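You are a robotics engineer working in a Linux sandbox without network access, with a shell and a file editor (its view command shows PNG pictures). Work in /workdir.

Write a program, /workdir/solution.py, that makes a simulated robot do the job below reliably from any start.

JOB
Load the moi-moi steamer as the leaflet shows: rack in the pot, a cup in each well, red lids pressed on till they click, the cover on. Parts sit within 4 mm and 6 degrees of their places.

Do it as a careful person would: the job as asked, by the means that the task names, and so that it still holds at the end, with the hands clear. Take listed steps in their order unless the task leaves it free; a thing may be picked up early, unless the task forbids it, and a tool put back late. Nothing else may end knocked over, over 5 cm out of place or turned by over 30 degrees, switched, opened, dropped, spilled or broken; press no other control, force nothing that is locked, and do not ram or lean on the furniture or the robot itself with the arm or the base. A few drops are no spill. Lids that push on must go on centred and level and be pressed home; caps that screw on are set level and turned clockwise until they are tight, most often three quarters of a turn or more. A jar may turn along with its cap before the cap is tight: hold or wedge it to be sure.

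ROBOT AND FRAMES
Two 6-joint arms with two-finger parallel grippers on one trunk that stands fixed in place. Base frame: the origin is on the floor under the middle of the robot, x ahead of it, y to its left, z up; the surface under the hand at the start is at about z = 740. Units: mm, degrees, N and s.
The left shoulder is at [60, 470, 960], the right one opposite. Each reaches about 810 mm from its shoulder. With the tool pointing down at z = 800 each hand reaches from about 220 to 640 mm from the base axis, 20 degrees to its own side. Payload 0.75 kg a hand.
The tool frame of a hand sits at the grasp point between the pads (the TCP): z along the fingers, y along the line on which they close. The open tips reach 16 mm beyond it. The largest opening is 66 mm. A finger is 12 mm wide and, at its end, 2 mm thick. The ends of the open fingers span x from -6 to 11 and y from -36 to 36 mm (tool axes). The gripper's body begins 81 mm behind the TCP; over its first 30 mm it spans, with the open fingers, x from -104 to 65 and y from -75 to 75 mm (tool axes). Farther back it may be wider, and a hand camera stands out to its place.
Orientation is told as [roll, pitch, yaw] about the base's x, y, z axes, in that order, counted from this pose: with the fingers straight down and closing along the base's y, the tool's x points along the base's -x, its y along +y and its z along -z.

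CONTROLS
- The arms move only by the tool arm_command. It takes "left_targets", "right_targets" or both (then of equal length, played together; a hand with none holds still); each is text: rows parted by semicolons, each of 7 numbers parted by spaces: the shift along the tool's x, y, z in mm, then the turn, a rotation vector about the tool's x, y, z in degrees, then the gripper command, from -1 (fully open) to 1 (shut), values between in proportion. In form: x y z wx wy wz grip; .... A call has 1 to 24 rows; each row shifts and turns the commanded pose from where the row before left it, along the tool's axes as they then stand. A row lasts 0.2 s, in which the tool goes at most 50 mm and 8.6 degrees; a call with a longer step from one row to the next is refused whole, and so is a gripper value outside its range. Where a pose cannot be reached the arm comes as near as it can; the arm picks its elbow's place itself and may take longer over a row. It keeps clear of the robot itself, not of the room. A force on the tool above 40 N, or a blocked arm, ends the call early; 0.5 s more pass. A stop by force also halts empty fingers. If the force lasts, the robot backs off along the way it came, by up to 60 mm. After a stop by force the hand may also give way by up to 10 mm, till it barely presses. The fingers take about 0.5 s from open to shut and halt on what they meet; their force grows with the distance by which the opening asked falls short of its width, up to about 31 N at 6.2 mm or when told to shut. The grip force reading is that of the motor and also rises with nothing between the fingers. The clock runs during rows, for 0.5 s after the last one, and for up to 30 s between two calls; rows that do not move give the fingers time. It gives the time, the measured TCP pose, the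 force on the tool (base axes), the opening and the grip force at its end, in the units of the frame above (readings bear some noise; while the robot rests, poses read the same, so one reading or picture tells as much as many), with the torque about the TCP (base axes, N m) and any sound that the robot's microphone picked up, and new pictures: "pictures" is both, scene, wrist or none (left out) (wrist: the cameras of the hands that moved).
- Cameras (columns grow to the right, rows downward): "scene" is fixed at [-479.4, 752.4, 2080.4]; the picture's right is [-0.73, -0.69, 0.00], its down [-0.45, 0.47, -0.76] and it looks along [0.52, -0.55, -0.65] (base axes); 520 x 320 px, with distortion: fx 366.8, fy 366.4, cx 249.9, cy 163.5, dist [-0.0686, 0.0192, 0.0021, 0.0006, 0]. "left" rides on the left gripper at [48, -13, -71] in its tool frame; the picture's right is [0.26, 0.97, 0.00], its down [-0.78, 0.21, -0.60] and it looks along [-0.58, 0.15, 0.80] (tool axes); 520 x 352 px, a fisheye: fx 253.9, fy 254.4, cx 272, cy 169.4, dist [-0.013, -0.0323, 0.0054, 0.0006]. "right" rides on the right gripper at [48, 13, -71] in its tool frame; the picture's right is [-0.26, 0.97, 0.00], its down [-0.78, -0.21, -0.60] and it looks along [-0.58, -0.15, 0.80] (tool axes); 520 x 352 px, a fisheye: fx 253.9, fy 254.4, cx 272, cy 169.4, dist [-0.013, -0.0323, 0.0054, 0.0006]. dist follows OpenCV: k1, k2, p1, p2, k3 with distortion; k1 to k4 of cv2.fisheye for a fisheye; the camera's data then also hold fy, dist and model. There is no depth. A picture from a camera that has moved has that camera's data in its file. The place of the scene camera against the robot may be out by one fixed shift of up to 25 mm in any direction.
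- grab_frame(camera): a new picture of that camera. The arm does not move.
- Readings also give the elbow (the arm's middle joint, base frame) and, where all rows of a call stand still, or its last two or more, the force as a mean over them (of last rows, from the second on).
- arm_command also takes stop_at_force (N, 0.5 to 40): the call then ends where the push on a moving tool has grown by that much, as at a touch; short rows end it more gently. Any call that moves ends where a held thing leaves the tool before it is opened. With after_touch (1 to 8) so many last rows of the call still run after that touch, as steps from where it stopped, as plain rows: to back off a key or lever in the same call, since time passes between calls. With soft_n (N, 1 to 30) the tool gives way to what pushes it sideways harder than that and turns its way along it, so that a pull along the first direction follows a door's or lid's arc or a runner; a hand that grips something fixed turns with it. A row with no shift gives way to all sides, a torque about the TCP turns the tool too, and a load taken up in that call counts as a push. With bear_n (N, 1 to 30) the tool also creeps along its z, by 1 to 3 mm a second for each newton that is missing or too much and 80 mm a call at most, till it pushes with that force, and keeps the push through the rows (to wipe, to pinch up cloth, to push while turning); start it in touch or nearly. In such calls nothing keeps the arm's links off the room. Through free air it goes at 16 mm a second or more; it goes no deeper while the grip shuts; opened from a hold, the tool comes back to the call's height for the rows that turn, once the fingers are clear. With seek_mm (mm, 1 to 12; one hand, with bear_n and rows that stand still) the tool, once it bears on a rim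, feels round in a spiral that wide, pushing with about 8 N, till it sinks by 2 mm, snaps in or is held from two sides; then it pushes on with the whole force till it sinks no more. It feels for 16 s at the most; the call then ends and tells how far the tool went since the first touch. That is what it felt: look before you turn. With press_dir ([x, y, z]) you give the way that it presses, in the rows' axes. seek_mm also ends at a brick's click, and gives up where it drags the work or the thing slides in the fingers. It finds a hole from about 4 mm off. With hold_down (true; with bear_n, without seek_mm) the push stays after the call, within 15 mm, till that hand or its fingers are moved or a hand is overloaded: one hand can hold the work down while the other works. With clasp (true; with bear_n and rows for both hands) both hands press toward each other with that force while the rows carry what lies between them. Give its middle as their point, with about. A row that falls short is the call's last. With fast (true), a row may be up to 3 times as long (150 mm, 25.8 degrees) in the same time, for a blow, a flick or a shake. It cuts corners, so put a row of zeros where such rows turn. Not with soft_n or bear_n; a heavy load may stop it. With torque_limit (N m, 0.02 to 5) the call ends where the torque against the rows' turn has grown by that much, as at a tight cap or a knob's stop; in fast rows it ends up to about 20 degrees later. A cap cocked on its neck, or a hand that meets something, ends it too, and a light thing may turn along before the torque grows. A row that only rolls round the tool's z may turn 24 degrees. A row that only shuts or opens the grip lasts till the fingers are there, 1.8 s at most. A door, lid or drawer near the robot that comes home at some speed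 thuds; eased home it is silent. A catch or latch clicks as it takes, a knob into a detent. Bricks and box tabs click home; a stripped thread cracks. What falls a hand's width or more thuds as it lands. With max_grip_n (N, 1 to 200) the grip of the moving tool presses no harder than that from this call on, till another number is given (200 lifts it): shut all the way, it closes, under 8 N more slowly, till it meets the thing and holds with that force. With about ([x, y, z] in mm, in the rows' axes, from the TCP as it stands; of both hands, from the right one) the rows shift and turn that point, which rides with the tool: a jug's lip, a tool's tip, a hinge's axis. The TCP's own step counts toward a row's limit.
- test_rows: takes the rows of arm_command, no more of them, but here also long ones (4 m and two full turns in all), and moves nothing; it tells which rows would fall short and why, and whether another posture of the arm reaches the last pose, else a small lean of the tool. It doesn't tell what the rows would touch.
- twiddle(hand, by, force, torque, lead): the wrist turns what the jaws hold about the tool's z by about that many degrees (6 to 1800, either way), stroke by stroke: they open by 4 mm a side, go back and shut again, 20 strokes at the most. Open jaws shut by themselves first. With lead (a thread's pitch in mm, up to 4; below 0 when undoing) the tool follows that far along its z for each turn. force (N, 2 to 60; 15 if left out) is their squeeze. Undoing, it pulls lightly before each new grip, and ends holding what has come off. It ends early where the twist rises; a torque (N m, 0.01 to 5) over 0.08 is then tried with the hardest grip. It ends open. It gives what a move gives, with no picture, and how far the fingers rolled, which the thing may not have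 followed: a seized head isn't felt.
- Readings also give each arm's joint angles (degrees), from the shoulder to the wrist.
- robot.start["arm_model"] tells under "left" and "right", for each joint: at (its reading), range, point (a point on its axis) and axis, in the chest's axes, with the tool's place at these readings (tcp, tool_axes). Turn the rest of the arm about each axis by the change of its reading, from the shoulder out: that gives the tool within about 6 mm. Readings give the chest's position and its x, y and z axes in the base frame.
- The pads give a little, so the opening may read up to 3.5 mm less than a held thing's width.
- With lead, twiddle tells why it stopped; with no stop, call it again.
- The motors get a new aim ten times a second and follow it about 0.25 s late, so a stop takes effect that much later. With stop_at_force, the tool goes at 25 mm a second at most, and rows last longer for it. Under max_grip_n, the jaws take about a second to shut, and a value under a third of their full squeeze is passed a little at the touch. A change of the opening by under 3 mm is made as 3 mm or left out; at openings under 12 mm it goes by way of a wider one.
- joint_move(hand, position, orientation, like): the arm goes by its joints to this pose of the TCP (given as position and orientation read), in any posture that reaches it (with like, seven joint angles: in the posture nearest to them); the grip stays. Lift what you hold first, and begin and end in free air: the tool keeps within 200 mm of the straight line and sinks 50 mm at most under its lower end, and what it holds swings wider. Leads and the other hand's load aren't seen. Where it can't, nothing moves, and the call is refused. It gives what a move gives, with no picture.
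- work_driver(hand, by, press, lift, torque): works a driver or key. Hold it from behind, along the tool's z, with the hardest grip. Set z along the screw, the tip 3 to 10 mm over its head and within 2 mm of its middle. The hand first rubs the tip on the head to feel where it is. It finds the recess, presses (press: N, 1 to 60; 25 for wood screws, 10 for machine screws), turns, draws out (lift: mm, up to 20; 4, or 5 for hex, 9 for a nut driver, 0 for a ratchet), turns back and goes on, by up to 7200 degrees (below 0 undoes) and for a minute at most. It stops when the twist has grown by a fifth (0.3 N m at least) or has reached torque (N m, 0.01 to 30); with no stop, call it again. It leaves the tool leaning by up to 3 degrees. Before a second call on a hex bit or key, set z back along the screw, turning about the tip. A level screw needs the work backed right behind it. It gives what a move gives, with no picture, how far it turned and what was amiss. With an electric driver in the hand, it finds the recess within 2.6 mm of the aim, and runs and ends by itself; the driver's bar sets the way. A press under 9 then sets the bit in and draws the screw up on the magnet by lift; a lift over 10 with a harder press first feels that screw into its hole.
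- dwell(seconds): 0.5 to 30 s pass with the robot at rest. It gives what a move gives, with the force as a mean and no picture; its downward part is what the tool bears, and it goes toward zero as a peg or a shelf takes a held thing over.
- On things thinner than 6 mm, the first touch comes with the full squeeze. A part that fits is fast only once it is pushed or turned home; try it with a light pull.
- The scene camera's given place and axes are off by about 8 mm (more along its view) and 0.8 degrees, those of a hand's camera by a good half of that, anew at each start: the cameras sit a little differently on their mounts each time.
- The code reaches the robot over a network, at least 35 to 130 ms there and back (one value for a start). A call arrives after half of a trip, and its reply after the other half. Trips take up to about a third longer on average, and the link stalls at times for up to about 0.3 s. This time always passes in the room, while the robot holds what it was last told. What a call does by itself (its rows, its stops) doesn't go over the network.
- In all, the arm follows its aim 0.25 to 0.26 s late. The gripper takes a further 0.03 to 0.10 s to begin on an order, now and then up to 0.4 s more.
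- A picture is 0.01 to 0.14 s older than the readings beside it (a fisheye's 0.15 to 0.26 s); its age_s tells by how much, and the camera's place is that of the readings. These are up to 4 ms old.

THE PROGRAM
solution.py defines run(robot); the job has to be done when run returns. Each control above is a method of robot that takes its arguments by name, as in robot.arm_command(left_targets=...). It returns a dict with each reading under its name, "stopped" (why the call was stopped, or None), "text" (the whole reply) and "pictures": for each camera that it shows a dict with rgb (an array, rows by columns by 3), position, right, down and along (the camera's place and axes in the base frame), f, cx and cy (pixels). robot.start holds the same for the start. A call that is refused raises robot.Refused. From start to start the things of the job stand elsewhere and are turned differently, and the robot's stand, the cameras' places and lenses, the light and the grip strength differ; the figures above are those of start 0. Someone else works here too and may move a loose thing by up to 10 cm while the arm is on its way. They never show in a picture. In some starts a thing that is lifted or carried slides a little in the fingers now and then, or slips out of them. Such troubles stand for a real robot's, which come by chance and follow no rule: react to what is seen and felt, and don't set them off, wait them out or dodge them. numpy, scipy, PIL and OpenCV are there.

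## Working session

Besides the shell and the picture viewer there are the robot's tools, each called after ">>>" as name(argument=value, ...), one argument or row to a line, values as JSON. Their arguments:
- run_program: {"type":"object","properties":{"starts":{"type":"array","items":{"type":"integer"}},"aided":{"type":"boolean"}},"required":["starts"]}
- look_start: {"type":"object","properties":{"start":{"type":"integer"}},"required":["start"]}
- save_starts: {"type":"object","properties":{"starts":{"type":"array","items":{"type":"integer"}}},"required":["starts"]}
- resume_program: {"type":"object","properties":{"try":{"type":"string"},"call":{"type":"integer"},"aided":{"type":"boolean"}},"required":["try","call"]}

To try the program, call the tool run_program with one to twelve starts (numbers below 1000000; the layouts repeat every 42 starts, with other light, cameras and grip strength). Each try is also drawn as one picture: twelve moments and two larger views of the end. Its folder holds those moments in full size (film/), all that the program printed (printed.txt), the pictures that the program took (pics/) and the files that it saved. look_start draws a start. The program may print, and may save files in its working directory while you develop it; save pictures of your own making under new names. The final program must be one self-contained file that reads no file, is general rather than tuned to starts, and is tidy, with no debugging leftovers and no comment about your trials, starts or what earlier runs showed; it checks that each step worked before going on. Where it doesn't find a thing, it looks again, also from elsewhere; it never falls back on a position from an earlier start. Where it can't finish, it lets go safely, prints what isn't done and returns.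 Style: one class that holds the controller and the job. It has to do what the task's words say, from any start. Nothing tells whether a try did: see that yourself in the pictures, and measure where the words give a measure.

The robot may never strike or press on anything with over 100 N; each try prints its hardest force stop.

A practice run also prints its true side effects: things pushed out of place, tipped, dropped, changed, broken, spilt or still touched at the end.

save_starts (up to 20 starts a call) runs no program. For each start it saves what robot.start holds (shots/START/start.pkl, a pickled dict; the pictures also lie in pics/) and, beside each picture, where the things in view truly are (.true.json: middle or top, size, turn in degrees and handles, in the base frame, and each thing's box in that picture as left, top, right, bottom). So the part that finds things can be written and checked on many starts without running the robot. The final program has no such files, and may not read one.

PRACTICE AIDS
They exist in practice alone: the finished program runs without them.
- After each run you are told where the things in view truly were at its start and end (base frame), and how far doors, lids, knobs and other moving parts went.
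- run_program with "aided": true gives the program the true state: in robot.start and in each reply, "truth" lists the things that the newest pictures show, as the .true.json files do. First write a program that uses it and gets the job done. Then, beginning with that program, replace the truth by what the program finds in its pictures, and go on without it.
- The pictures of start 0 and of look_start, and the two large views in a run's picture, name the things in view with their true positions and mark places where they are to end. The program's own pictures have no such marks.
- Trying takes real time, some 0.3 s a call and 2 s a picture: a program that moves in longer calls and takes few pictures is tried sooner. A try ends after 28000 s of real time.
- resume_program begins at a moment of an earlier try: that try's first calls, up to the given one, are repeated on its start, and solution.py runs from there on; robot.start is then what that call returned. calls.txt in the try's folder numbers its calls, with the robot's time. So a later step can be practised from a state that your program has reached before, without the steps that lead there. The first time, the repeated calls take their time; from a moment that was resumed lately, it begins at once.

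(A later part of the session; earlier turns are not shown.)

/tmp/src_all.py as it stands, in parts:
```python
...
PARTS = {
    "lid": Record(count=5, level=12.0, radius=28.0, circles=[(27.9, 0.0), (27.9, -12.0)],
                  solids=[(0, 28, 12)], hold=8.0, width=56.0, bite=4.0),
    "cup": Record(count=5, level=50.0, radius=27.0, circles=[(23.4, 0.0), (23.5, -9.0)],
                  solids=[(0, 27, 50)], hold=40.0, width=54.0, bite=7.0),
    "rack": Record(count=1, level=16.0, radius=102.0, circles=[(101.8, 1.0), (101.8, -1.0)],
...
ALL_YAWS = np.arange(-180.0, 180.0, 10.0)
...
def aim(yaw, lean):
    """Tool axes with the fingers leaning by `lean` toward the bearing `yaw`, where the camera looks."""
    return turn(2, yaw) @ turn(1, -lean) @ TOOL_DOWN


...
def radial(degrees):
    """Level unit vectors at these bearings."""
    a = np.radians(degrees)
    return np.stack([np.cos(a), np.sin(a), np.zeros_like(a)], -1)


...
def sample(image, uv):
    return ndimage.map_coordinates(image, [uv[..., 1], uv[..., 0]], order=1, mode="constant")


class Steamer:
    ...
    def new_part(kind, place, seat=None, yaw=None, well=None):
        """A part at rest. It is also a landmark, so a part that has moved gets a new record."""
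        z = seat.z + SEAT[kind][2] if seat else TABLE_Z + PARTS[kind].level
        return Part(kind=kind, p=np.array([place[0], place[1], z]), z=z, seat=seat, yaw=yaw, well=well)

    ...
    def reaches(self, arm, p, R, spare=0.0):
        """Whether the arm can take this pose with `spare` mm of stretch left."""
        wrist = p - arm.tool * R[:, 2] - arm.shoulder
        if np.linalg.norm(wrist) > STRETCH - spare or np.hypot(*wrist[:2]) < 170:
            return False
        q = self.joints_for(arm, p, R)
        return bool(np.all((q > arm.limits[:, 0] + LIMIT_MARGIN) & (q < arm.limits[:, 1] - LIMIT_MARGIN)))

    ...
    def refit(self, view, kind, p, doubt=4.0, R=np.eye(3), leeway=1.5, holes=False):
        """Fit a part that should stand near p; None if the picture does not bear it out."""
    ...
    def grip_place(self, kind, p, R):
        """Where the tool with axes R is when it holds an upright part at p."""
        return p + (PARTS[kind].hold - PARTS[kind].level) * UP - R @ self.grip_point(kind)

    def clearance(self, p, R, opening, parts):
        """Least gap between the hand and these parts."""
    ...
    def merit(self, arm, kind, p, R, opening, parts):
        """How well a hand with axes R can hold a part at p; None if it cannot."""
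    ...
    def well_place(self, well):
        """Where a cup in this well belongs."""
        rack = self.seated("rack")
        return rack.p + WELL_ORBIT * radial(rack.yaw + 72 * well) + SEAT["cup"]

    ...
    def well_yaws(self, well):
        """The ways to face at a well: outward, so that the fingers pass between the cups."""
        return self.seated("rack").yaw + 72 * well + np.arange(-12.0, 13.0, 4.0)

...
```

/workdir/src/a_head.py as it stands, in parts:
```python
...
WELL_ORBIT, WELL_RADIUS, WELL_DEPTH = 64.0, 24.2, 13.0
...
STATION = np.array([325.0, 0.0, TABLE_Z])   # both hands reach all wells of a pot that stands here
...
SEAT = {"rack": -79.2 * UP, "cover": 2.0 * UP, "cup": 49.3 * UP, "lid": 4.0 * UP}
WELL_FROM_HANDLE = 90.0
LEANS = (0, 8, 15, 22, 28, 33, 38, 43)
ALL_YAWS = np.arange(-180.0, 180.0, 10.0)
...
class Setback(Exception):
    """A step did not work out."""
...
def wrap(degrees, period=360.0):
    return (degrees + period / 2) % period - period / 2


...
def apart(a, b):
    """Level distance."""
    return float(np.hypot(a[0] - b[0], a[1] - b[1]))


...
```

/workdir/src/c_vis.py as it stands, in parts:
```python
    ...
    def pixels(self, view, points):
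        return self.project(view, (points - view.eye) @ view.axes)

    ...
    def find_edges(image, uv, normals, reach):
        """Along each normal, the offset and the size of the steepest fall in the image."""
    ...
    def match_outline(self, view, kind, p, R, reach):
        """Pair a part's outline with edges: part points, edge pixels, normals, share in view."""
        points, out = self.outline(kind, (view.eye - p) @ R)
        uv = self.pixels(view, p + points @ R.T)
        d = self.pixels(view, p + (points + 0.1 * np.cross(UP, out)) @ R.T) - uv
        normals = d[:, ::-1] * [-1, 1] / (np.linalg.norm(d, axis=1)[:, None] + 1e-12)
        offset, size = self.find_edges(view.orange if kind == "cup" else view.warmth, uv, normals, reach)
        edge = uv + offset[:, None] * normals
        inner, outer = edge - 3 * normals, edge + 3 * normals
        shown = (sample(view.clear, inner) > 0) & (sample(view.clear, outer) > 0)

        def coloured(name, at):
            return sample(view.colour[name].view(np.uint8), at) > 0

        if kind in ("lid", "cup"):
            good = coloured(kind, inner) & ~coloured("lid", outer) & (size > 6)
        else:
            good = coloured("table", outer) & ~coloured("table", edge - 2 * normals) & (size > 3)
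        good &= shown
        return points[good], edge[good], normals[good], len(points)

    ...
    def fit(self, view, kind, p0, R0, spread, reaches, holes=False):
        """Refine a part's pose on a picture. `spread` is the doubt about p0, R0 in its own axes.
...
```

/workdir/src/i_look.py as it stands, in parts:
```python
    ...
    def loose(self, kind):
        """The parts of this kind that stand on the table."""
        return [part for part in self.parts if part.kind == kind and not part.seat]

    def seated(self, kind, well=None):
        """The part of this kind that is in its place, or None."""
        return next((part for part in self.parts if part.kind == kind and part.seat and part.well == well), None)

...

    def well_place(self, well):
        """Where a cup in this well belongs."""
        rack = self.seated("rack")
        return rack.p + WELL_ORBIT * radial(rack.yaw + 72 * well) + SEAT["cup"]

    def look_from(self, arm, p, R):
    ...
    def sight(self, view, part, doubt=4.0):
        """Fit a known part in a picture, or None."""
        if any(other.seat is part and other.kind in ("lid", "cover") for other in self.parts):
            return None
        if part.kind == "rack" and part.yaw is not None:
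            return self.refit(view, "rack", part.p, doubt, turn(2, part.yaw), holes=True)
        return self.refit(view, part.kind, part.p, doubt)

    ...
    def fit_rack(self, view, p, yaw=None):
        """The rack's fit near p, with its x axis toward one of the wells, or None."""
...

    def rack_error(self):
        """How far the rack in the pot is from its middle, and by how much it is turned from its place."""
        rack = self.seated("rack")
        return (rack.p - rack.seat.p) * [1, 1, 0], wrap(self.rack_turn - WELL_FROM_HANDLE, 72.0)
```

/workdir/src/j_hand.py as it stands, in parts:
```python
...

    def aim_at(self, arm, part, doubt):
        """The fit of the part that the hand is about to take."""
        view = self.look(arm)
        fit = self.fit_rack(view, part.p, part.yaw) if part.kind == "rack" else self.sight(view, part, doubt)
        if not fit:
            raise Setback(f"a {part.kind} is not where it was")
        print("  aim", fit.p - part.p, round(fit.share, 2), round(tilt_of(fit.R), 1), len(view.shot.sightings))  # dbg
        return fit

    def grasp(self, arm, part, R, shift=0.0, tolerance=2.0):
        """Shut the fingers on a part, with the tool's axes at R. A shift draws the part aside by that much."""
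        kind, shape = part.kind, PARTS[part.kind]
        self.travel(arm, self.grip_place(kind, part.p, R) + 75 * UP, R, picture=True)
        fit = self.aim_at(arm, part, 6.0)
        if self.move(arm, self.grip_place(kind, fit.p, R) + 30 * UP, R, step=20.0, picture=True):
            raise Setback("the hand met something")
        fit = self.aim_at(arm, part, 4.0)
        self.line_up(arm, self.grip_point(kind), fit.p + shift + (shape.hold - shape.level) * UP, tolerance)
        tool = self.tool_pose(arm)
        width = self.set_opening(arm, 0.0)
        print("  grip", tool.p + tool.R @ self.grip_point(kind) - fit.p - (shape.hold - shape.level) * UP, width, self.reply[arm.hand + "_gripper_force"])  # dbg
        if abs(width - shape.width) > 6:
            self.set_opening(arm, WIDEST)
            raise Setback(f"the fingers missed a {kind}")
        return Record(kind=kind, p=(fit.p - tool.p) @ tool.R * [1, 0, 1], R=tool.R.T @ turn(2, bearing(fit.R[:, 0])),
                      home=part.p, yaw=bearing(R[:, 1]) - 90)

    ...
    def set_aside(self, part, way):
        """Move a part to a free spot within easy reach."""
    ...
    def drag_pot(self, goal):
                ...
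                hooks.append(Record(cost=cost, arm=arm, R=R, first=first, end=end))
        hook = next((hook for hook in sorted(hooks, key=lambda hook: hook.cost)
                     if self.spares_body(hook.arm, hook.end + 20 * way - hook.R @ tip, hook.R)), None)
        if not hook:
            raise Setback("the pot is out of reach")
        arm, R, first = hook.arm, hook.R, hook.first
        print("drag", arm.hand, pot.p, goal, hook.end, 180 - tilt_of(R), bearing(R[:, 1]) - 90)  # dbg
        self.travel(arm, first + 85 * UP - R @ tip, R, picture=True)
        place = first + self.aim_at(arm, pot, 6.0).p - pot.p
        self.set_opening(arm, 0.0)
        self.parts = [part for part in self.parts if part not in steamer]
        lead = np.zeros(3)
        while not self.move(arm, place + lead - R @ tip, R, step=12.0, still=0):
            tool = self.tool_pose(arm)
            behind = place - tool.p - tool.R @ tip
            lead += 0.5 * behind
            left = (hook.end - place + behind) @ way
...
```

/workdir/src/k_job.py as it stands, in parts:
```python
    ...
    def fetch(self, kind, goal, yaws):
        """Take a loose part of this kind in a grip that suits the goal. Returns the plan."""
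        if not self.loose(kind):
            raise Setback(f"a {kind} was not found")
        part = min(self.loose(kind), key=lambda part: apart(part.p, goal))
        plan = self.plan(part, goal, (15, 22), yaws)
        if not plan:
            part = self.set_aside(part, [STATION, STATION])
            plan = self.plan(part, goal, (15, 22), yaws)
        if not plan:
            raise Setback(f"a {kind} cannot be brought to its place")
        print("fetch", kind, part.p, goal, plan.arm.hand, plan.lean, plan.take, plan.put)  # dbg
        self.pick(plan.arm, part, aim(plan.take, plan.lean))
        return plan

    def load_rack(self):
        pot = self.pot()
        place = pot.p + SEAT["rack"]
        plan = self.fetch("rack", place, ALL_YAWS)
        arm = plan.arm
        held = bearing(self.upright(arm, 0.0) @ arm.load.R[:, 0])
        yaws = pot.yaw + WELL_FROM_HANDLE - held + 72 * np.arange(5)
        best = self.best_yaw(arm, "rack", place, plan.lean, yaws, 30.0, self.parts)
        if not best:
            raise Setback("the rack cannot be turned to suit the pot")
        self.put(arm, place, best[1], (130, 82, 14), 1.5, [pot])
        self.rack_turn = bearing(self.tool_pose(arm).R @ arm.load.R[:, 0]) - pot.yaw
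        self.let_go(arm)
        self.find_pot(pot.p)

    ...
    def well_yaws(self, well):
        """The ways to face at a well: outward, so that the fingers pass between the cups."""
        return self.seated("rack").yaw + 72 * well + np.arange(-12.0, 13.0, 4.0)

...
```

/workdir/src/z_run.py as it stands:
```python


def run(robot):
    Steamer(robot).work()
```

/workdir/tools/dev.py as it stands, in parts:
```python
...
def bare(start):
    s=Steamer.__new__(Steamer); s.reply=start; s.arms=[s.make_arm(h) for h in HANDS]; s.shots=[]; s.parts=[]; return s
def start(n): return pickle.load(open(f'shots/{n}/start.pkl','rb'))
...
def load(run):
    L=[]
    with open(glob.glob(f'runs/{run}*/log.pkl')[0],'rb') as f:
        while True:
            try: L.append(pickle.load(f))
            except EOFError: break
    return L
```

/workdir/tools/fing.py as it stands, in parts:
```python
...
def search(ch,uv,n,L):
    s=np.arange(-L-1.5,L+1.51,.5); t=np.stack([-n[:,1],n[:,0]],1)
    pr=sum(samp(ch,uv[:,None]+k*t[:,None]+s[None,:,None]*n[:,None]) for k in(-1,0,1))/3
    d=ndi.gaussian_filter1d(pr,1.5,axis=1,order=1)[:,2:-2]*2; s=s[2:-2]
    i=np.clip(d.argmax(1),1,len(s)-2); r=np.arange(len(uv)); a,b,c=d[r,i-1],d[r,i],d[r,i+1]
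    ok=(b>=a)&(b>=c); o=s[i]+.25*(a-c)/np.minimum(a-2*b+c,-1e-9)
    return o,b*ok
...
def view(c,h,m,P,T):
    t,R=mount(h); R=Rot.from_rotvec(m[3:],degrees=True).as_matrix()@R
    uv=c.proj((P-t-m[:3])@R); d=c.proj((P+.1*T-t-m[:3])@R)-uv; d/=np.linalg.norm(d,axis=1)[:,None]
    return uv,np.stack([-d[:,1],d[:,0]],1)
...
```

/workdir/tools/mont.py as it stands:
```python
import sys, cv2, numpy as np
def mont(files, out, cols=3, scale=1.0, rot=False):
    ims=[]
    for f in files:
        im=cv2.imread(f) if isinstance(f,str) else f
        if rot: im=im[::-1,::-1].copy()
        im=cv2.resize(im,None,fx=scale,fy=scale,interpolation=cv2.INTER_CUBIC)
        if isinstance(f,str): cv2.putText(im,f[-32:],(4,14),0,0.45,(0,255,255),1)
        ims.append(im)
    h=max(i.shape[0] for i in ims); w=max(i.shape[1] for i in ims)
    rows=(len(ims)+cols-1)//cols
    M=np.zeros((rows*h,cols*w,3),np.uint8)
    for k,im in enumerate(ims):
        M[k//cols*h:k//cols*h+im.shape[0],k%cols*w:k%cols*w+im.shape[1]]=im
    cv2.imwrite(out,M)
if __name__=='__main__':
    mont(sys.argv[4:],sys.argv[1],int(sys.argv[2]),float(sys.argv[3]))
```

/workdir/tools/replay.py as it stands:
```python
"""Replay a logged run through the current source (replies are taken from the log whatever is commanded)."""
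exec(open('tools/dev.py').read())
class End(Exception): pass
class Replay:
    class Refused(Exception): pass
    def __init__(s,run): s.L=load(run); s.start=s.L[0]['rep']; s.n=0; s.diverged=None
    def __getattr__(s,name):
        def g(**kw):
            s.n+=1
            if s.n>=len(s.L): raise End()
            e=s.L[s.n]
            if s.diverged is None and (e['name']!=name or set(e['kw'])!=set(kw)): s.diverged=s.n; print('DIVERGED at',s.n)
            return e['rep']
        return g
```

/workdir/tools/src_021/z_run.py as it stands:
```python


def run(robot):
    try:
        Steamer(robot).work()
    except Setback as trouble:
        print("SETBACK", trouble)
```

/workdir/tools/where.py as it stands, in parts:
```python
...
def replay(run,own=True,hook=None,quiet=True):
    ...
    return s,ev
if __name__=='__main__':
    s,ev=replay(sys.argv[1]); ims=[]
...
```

View /workdir/view/a.png

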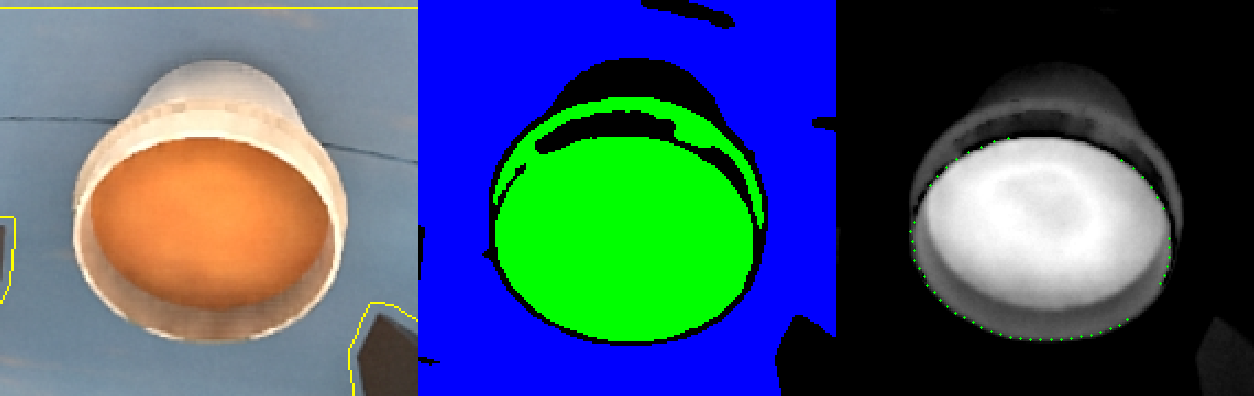

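```bash
cd /workdir; cat > tools/t24.py <<'E'
import sys; runs=sys.argv[1:]; sys.argv=sys.argv[:1]
exec(open('tools/where.py').read().split("if __name__")[0])
R_=[]; rng=np.random.default_rng(0); cur=bare(start(0))
def hook(g,s,r):
    S=g['Steamer']; ol=S.look
    def look(self,arm):
        v=ol(self,arm)
        items=[(p.kind,p.p.copy(),np.eye(3),'seat' if p.seat else 'table') for p in self.parts if p.kind in('cup','lid') and np.linalg.norm(p.p-v.eye)<260 and not any(o.seat is p for o in self.parts)]
        if arm.load and arm.load.kind in('cup','lid'): items.append((arm.load.kind,v.tool.p+v.tool.R@arm.load.p,v.tool.R@arm.load.R,'load'))
        for kind,p,R,w in items:
            if kind!='cup': continue
            uv=self.pixels(v,p+23*radial(ALL_YAWS))
            if (sample(v.clear,uv)>0).mean()<.7: continue
            ref=cur.fit(v,kind,p,R,[3,3,1.5,.75,.75,3],[4,3,2,2])
            if not ref or ref.share<.5: continue
            for doubt,sd in((4,1),(4,2.5),(6,4)):
                p0=ref.p+np.r_[rng.normal(0,sd,2),0]
                row=[]
                for obj in(self,cur):
                    f=obj.refit(v,kind,p0,doubt,R); row.append(np.linalg.norm(f.p-ref.p) if f else np.nan)
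                R_.append((w,sd,*row))
        return v
    S.look=look
for run in runs:
    R_.clear(); replay(run,hook=hook)
    for sd in(1,2.5,4):
        a=np.array([x[2:] for x in R_ if x[1]==sd]); print(run,sd,len(a),'fail',np.isnan(a).sum(0),'gross',(a>1.5).sum(0))
E
python3 - <<'E'
def sub(f,a,b,cnt=1):
    t=open(f).read(); assert a in t,(f,a); open(f,'w').write(t.replace(a,b,cnt))
V='src/c_vis.py'
sub(V,'''        offset, size = self.find_edges(view.orange if kind == "cup" else view.warmth, uv, normals, reach)
''','''        # Squaring makes the batter's edge stand out from the paler wall's in a wide search.
        image = view.warmth if kind != "cup" else view.orange if reach < 4 else view.orange ** 2 / 100
        offset, size = self.find_edges(image, uv, normals, reach)
''')
E
(python3 tools/t24.py 023_start5 023_start0 & python3 tools/t24.py 023_start14 023_start26; wait)
```

```text
023_start14 1 36 fail [0 0] gross [0 0]
023_start14 2.5 36 fail [0 0] gross [0 0]
023_start14 4 36 fail [0 1] gross [0 0]
023_start26 1 39 fail [0 0] gross [0 0]
023_start26 2.5 39 fail [0 0] gross [1 0]
023_start26 4 39 fail [1 0] gross [0 1]
023_start5 1 45 fail [1 0] gross [0 0]
023_start5 2.5 45 fail [4 0] gross [0 0]
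023_start5 4 45 fail [5 3] gross [0 2]
023_start0 1 43 fail [0 0] gross [0 0]
023_start0 2.5 43 fail [0 0] gross [0 1]
023_start0 4 43 fail [0 1] gross [1 1]
```

```bash
cd /workdir; grep -A16 "^drag" runs/023_start26/printed.txt | grep -v "miss\|load\|grip" | head -20 | cut -c1-140; grep -A14 "^drag" runs/023_start5/printed.txt | cut -c1-120; grep "down \[" runs/023_start*/printed.txt | awk -F'down' '{print $2}' | tr -d '[]' | awk '{n++; for(i=1;i<=3;i++){s[i]+=$i;q[i]+=$i*$i; if($i*$i>m[i])m[i]=$i*$i}} END{for(i=1;i<=3;i++) print s[i]/n, sqrt(q[i]/n), sqrt(m[i])}'; grep -h -A1 "HEARD snap" runs/023*/printed.txt | grep press | awk '{print $2, $NF}' | tr '\n' ' '
```

```text
drag left [604.21  41.62 840.02] [325.   0. 740.] [247.64 -11.53 818.02] 21.99999999999997 -10.0
  aim [-0.22  0.17  0.66] 0.19 0.2 4
      drag [-2.15  0.3  -1.56] [-1.07  0.15 -0.78] [ 1.6 -0.2  3. ]
      drag [-8.45 -4.79 -1.96] [-5.3  -2.25 -1.76] [ 11.3 -10.6  -0.7]
      drag [-14.12  -7.77  -5.87] [-12.36  -6.13  -4.7 ] [13.  -9.3  1.4]
      drag [-10.31  -4.37  -8.28] [-17.51  -8.32  -8.83] [12.4 -8.3  1.6]
      drag [-11.66  -3.26  -9.44] [-23.34  -9.95 -13.55] [ 9.3 -2.2  5.5]
      drag [ -9.31  -1.18 -10.46] [-28.   -10.53 -18.78] [7.1 0.5 7.5]
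      drag [-13.64   2.73 -10.69] [-34.82  -9.17 -24.12] [11.1 -1.2 20.1]
      drag [-18.29   1.68 -10.88] [-43.96  -8.33 -29.56] [15.3 -5.3 21.9]
      drag [ 4.91  9.16 -5.82] [-41.51  -3.75 -32.47] [ 3.7  3.4 25.3]
      drag [-9.74  2.34 -0.52] [-46.38  -2.58 -32.73] [13.2 -1.2 22.8]
      drag [-1.11  4.09  1.87] [-46.93  -0.53 -31.8 ] [10.5 -3.9 21.4]
      drag [-2.09  1.    5.36] [-47.98  -0.04 -29.12] [12.7 -2.4 20.7]
STOPPED out of reach ["left hand out of reach, approached as far as the arm can: row 7 (row 7: the arm would meet the robot's body; short by
pot [309.74 -16.64 840.03] 1.0 [] 
drag left [309.74 -16.64 840.03] [325.   0. 740.] [383.    63.23 805.03] 0.0 -130.0
  aim [-0.26  0.93  1.61] 0.49 0.5 2
      drag [-0.9   1.34  2.06] [-0.45  0.67  1.03] [-1.1  1.   2.1]
      drag [0.03 2.18 0.82] [-0.44  1.76  1.44] [ 5.5 -9.2 -3.3]
drag right [555.81  -4.07 840.04] [325.   0. 740.] [249.06   1.34 805.04] 14.999999999999972 20.0
  aim [0.28 0.55 0.69] 0.31 0.3 4
      drag [-1.97  3.12  3.97] [-0.98  1.56  1.99] [4.3 4.9 0.7]
      drag [-12.45   7.83  -1.34] [-7.21  5.47  1.32] [14.  11.6 -1.4]
      drag [-7.34  4.27 -4.01] [-10.88   7.61  -0.69] [11.3 10.  -0.5]
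      drag [-5.56 -0.02 -5.18] [-13.66   7.6   -3.28] [10.8  8.4  1.2]
      drag [-7.69  2.16 -6.38] [-17.5    8.68  -6.47] [7.1 4.1 1.9]
      drag [-3.63 -2.44 -7.93] [-19.32   7.45 -10.43] [8.4 6.1 6.3]
      drag [-4.95 -2.83 -8.75] [-21.79   6.04 -14.81] [7.7 3.4 8. ]
      drag [-10.03  -1.35  -2.47] [-26.81   5.37 -16.04] [ 9.1  4.  13.9]
      drag [-2.99 -0.69  1.21] [-28.3    5.02 -15.44] [ 7.9  2.9 13.8]
      drag [-4.17 -0.21  1.89] [-30.39   4.92 -14.49] [ 9.8  3.2 13.7]
      drag [ 0.67 -0.94  3.89] [-30.05   4.45 -12.55] [10.1  4.  12.6]
pot [321.27   5.14 840.03] -9.0 [] 
fetch rack [604.25 235.11 755.8 ] [321.27   5.14 760.83] left 15 -20.0 -60.0
0.458966 0.987468 3.52
0.0208621 0.691135 1.57
0.376724 0.770335 1.92
16 ] 25 25.3] 22 23.1] 22 24.2] 19 20.1] 16 18.4] 19 21.6] 19 20.4] 19 19.7] 19 20.5] 22 22.3] 19 21.5] 22 21.9] 22 20.8] 22 23.5] 22 21.6] 22 21.4] 19 19.8] 22 22.2] 
```

```bash
cd /workdir; cat > tools/t25.py <<'E'
exec(open('tools/dev.py').read())
s=bare(start(0))
def ok(px,py,yaw):
    pot=s.new_part('pot',(px,py)); rack=s.new_part('rack',(px,py),pot,yaw+90); s.parts=[pot,rack]
    cups=[s.new_part('cup',s.well_place(k),rack,well=k) for k in range(5)]; lids=[s.new_part('lid',c.p,c,well=c.well) for c in cups]
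    worst=2
    for a in s.arms:
        for k in range(5):
            others=[pot,rack]+[x for x in cups+lids if x.well!=k]
            for kind,p in(('cup',cups[k].p),('lid',lids[k].p)):
                r=0
                for lev,flip in((2,0),(1,180)):
                    if any(s.merit(a,kind,p,aim(y+flip,l),PARTS[kind].width+8,others) is not None for y in s.well_yaws(k)[::2] for l in(15,22)): r=lev;break
                worst=min(worst,r)
                if not worst: return 0
    return worst
for px in range(280,400,10):
    print(px,' '.join(''.join(str(ok(px,py,y)) for y in(-8,8)) for py in range(-80,1,10)))
E
time python3 tools/t25.py
```

```text
280 00 00 20 20 20 20 20 20 20
290 00 00 20 20 20 20 20 20 20
300 00 00 00 20 20 20 20 20 20
310 00 00 00 20 20 20 20 20 20
320 00 00 00 00 20 20 20 20 20
330 00 00 00 00 20 20 20 20 20
340 00 00 00 00 00 20 20 20 20
350 00 00 00 00 00 20 20 20 20
360 00 00 00 00 00 00 20 20 20
370 00 00 00 00 00 00 00 20 20
380 00 00 00 00 00 00 00 20 20
390 00 00 00 00 00 00 00 00 20
real	0m2.801s
user	0m2.936s
sys	0m0.056s
```

```bash
cd /workdir; cat >> tools/t25.py <<'E'
ok(325,0,8); pot,rack=s.parts
cups=[s.new_part('cup',s.well_place(k),rack,well=k) for k in range(5)]; lids=[s.new_part('lid',c.p,c,well=c.well) for c in cups]
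a=s.arms[1];k=2; others=[pot,rack]+[x for x in cups+lids if x.well!=k]
for kind,p in(('cup',cups[k].p),('lid',lids[k].p)):
  for flip in(0,180):
    for l in(0,8,15,22):
        print(kind,flip,l,[(int(s.reaches(a,s.grip_place(kind,p,aim(y+flip,l)),aim(y+flip,l),4)),round(float(s.clearance(s.grip_place(kind,p,aim(y+flip,l)),aim(y+flip,l),PARTS[kind].width+8,others)),1)) for y in rack.yaw+72*k+np.arange(-24,25,8.)])
E
python3 tools/t25.py | tail -16
```

```text
cup 0 0 [(1, -1.2), (1, -1.3), (0, 2.8), (0, 3.1), (0, 2.8), (1, -1.3), (1, -1.2)]
cup 0 8 [(1, -1.5), (1, 2.3), (0, 5.5), (0, 6.6), (0, 5.5), (1, 2.3), (1, -1.5)]
cup 0 15 [(1, 1.4), (0, 2.6), (0, 4.6), (0, 5.2), (0, 4.6), (1, 2.6), (1, 1.4)]
cup 0 22 [(1, 2.6), (0, 2.2), (0, 3.0), (0, 3.0), (0, 3.0), (1, 2.2), (1, 2.6)]
cup 180 0 [(1, -1.0), (1, 2.9), (1, 3.1), (1, 7.5), (1, 3.1), (1, 2.9), (1, -1.0)]
cup 180 8 [(1, -2.0), (1, -0.4), (1, 0.5), (1, 2.7), (1, 0.5), (1, -0.4), (1, -2.0)]
cup 180 15 [(1, 0.2), (1, -2.9), (1, -0.2), (1, -1.2), (1, -0.2), (1, -2.9), (1, 0.2)]
cup 180 22 [(1, -1.4), (1, -0.3), (1, -1.9), (1, -1.1), (1, -1.9), (1, -0.3), (1, -1.4)]
lid 0 0 [(1, 0.5), (1, 4.0), (0, 6.1), (0, 6.6), (0, 6.1), (1, 4.0), (1, 0.5)]
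lid 0 8 [(1, 3.1), (1, 6.8), (0, 8.5), (0, 10.5), (0, 8.5), (1, 6.8), (1, 3.1)]
lid 0 15 [(1, 5.4), (1, 8.0), (0, 9.0), (0, 9.0), (0, 9.0), (1, 8.0), (1, 5.4)]
lid 0 22 [(1, 7.2), (0, 7.3), (0, 7.3), (0, 7.3), (0, 7.3), (1, 7.3), (1, 7.2)]
lid 180 0 [(1, 3.5), (1, 6.1), (1, 6.8), (1, 11.7), (1, 6.8), (1, 6.1), (1, 3.5)]
lid 180 8 [(1, 1.1), (1, 3.9), (1, 3.9), (1, 7.6), (1, 3.9), (1, 3.9), (1, 1.1)]
lid 180 15 [(1, -0.9), (1, 1.4), (1, 1.4), (1, 4.3), (1, 1.4), (1, 1.4), (1, -0.9)]
lid 180 22 [(1, -2.8), (1, 0.5), (1, -1.5), (1, 1.2), (1, -1.5), (1, 0.5), (1, -2.8)]
```

```bash
cd /workdir; python3 - <<'E'
def sub(f,a,b,cnt=1):
    t=open(f).read(); assert a in t,(f,a); open(f,'w').write(t.replace(a,b,cnt))
H='src/a_head.py'
sub(H,'WELL_FROM_HANDLE = 90.0\n','# Bearing of a well from the pot\'s handles, as the leaflet shows it. This well is the most awkward\n# to reach, so it is filled first.\nFIRST_WELL = 234.0\n')
I='src/i_look.py'
sub(I,'''    def well_place(self, well):
        """Where a cup in this well belongs."""
        rack = self.seated("rack")
        return rack.p + WELL_ORBIT * radial(rack.yaw + 72 * well) + SEAT["cup"]
''','''    def rack_error(self):
        """How far the rack in the pot is from its middle, and by how much it is turned from its place."""
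        rack = self.seated("rack")
        return (rack.p - rack.seat.p) * [1, 1, 0], wrap(self.rack_turn - FIRST_WELL, 72.0)

    def well_bearing(self, well):
        return self.pot().yaw + FIRST_WELL + self.rack_error()[1] + 72 * well

    def well_place(self, well):
        """Where a cup in this well belongs."""
        return self.seated("rack").p + WELL_ORBIT * radial(self.well_bearing(well)) + SEAT["cup"]
''')
t=open(I).read(); i=t.rindex('\n    def rack_error'); open(I,'w').write(t[:i])
K='src/k_job.py'
sub(K,'pot.yaw + WELL_FROM_HANDLE','pot.yaw + FIRST_WELL')
sub(K,'self.seated("rack").yaw + 72 * well + np.arange(-12.0, 13.0, 4.0)','self.well_bearing(well) + np.arange(-28.0, 29.0, 4.0)')
sub(K,'''        if not self.loose(kind):
            raise Setback(f"a {kind} was not found")
        part = min(self.loose(kind), key=lambda part: apart(part.p, goal))
        plan = self.plan(part, goal, (15, 22), yaws)
        if not plan:
            part = self.set_aside(part, [STATION, STATION])
            plan = self.plan(part, goal, (15, 22), yaws)
        if not plan:
            raise Setback(f"a {kind} cannot be brought to its place")
''','''        parts = sorted(self.loose(kind), key=lambda part: apart(part.p, goal))
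        if not parts:
            raise Setback(f"a {kind} was not found")
        for part in parts:
            plan = self.plan(part, goal, (15, 22), yaws)
            if plan:
                break
        else:
            part = self.set_aside(parts[0], [STATION, STATION])
            plan = self.plan(part, goal, (15, 22), yaws)
        if not plan:
            raise Setback(f"a {kind} cannot be brought to its place")
''')
J='src/j_hand.py'
sub(J,'''        fit = self.fit_rack(view, part.p, part.yaw) if part.kind == "rack" else self.sight(view, part, doubt)
''','''        fit = (self.fit_rack(view, part.p, part.yaw) if part.kind == "rack"
               else self.sight(view, part, 3.0) or self.sight(view, part, 6.0))
''')
sub(J,'def aim_at(self, arm, part, doubt):','def aim_at(self, arm, part):')
t=open(J).read().replace('self.aim_at(arm, part, 6.0)','self.aim_at(arm, part)').replace('self.aim_at(arm, part, 4.0)','self.aim_at(arm, part)').replace('self.aim_at(arm, pot, 6.0)','self.aim_at(arm, pot)'); open(J,'w').write(t)
E
cat > tools/t25.py <<'E'
exec(open('tools/dev.py').read())
s=bare(start(0))
def ok(px,py,yaw):
    pot=s.new_part('pot',(px,py),yaw=yaw); rack=s.new_part('rack',(px,py),pot,yaw+90); s.parts=[pot,rack]; s.rack_turn=90
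    cups=[s.new_part('cup',s.well_place(k),rack,well=k) for k in range(5)]; lids=[s.new_part('lid',c.p,c,well=c.well) for c in cups]
    bad=''
    for a in s.arms:
        for k in range(5):
            for kind,p,others in(('cup',cups[k].p,cups[:k]),('lid',lids[k].p,[c for c in cups if c.well!=k]+lids[:k])):
                if not any(s.merit(a,kind,p,aim(y,l),PARTS[kind].width+8,[pot,rack]+others) is not None for y in s.well_yaws(k) for l in(15,22)): bad+=a.hand[0]+kind[0]+str(k)
    return bad
for px in range(285,380,20):
    print(px,' | '.join(','.join(ok(px,py,y)[:6] or '-' for y in(-20,-8,0,8,20)) for py in range(-40,41,20)))
E
python3 tools/t25.py
```

```text
285 -,-,-,-,- | -,-,-,-,- | -,-,-,-,- | -,-,-,-,- | -,-,-,-,-
305 -,-,-,-,- | -,-,-,-,- | -,-,-,-,- | -,-,-,-,- | -,-,-,-,-
325 -,-,-,-,- | -,-,-,-,- | -,-,-,-,- | -,-,-,-,- | -,-,-,-,-
345 -,-,-,-,- | -,-,-,-,- | -,-,-,-,- | -,-,-,-,- | -,-,-,-,-
365 -,-,-,-,- | -,-,-,-,- | -,-,-,-,- | -,-,-,-,- | -,-,-,-,-
```

```bash
cd /workdir; ls; ls src tools runs | head -100; wc -l src/*; cat tools/build.sh; cat tools/devtail.py
```

```text
__pycache__
cal26.pkl
mounts.pkl
pics
runs
shots
solution.py
src
start0
tools
view
runs:
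003_start0
004_start0
005_start2
005_start6
005_start7
006_start2
007_start26
008_start26
009_start0
009_start12
009_start26
009_start33
010_start26
011_start26
012_start26
012_start3
013_start14
013_start56
014_start14
014_start56
015_start14
016_start14
017_start14
018_start0
018_start14
018_start26
019_start14
020_start14
020_start26
021_start0
021_start14
021_start26
022_start0
022_start5
023_start0
023_start14
023_start26
023_start5

src:
a_head.py
b_kin.py
c_vis.py
d_cal.py
e_move.py
f_map.py
g_turn.py
h_plan.py
i_look.py
j_hand.py
k_job.py
z_run.py

tools:
base.py
base2.py
build.sh
dev.py
devtail.py
exp1.py
exp2.py
exp3.py
exp4.py
exp5.py
exp6.py
exp7.py
exp8.py
fing.py
fitmodel.py
fr.py
geo1.py
kin.py
mont.py
pnp.py
replay.py
src_021
t1.py
t10.py
t11.py
t12.py
t13.py
t14.py
t15.py
t16.py
t17.py
t18.py
t19.py
t2.py
t20.py
t21.py
t22.py
t23.py
t24.py
t25.py
t3.py
t4.py
t5.py
t6.py
t7.py
  162 src/a_head.py
   82 src/b_kin.py
  273 src/c_vis.py
   72 src/d_cal.py
  197 src/e_move.py
   89 src/f_map.py
   26 src/g_turn.py
   89 src/h_plan.py
  130 src/i_look.py
  178 src/j_hand.py
  148 src/k_job.py
    4 src/z_run.py
 1450 total
#!/bin/bash
cd /workdir; cat src/[a-y]_*.py ${1:-src/z_run.py} tools/devtail.py > solution.py; python3 -m py_compile solution.py && wc -l solution.py


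class _Rec:
    def __init__(s, robot):
        import pickle
        s._r = robot; s.start = robot.start; s.Refused = robot.Refused; s._f = open('log.pkl', 'wb'); s._p = pickle
        s._n = 0; s._dump('start', {}, robot.start)
    def _dump(s, name, kw, rep):
        s._p.dump(dict(name=name, kw=kw, rep=rep, n=s._n), s._f); s._f.flush()
    def __getattr__(s, name):
        f = getattr(s._r, name)
        def g(**kw):
            rep = f(**kw); s._n += 1; s._dump(name, kw, rep); return rep
        return g
_run = run
def run(robot):
    np.set_printoptions(suppress=True, linewidth=170, precision=2)
    _run(_Rec(robot))
```

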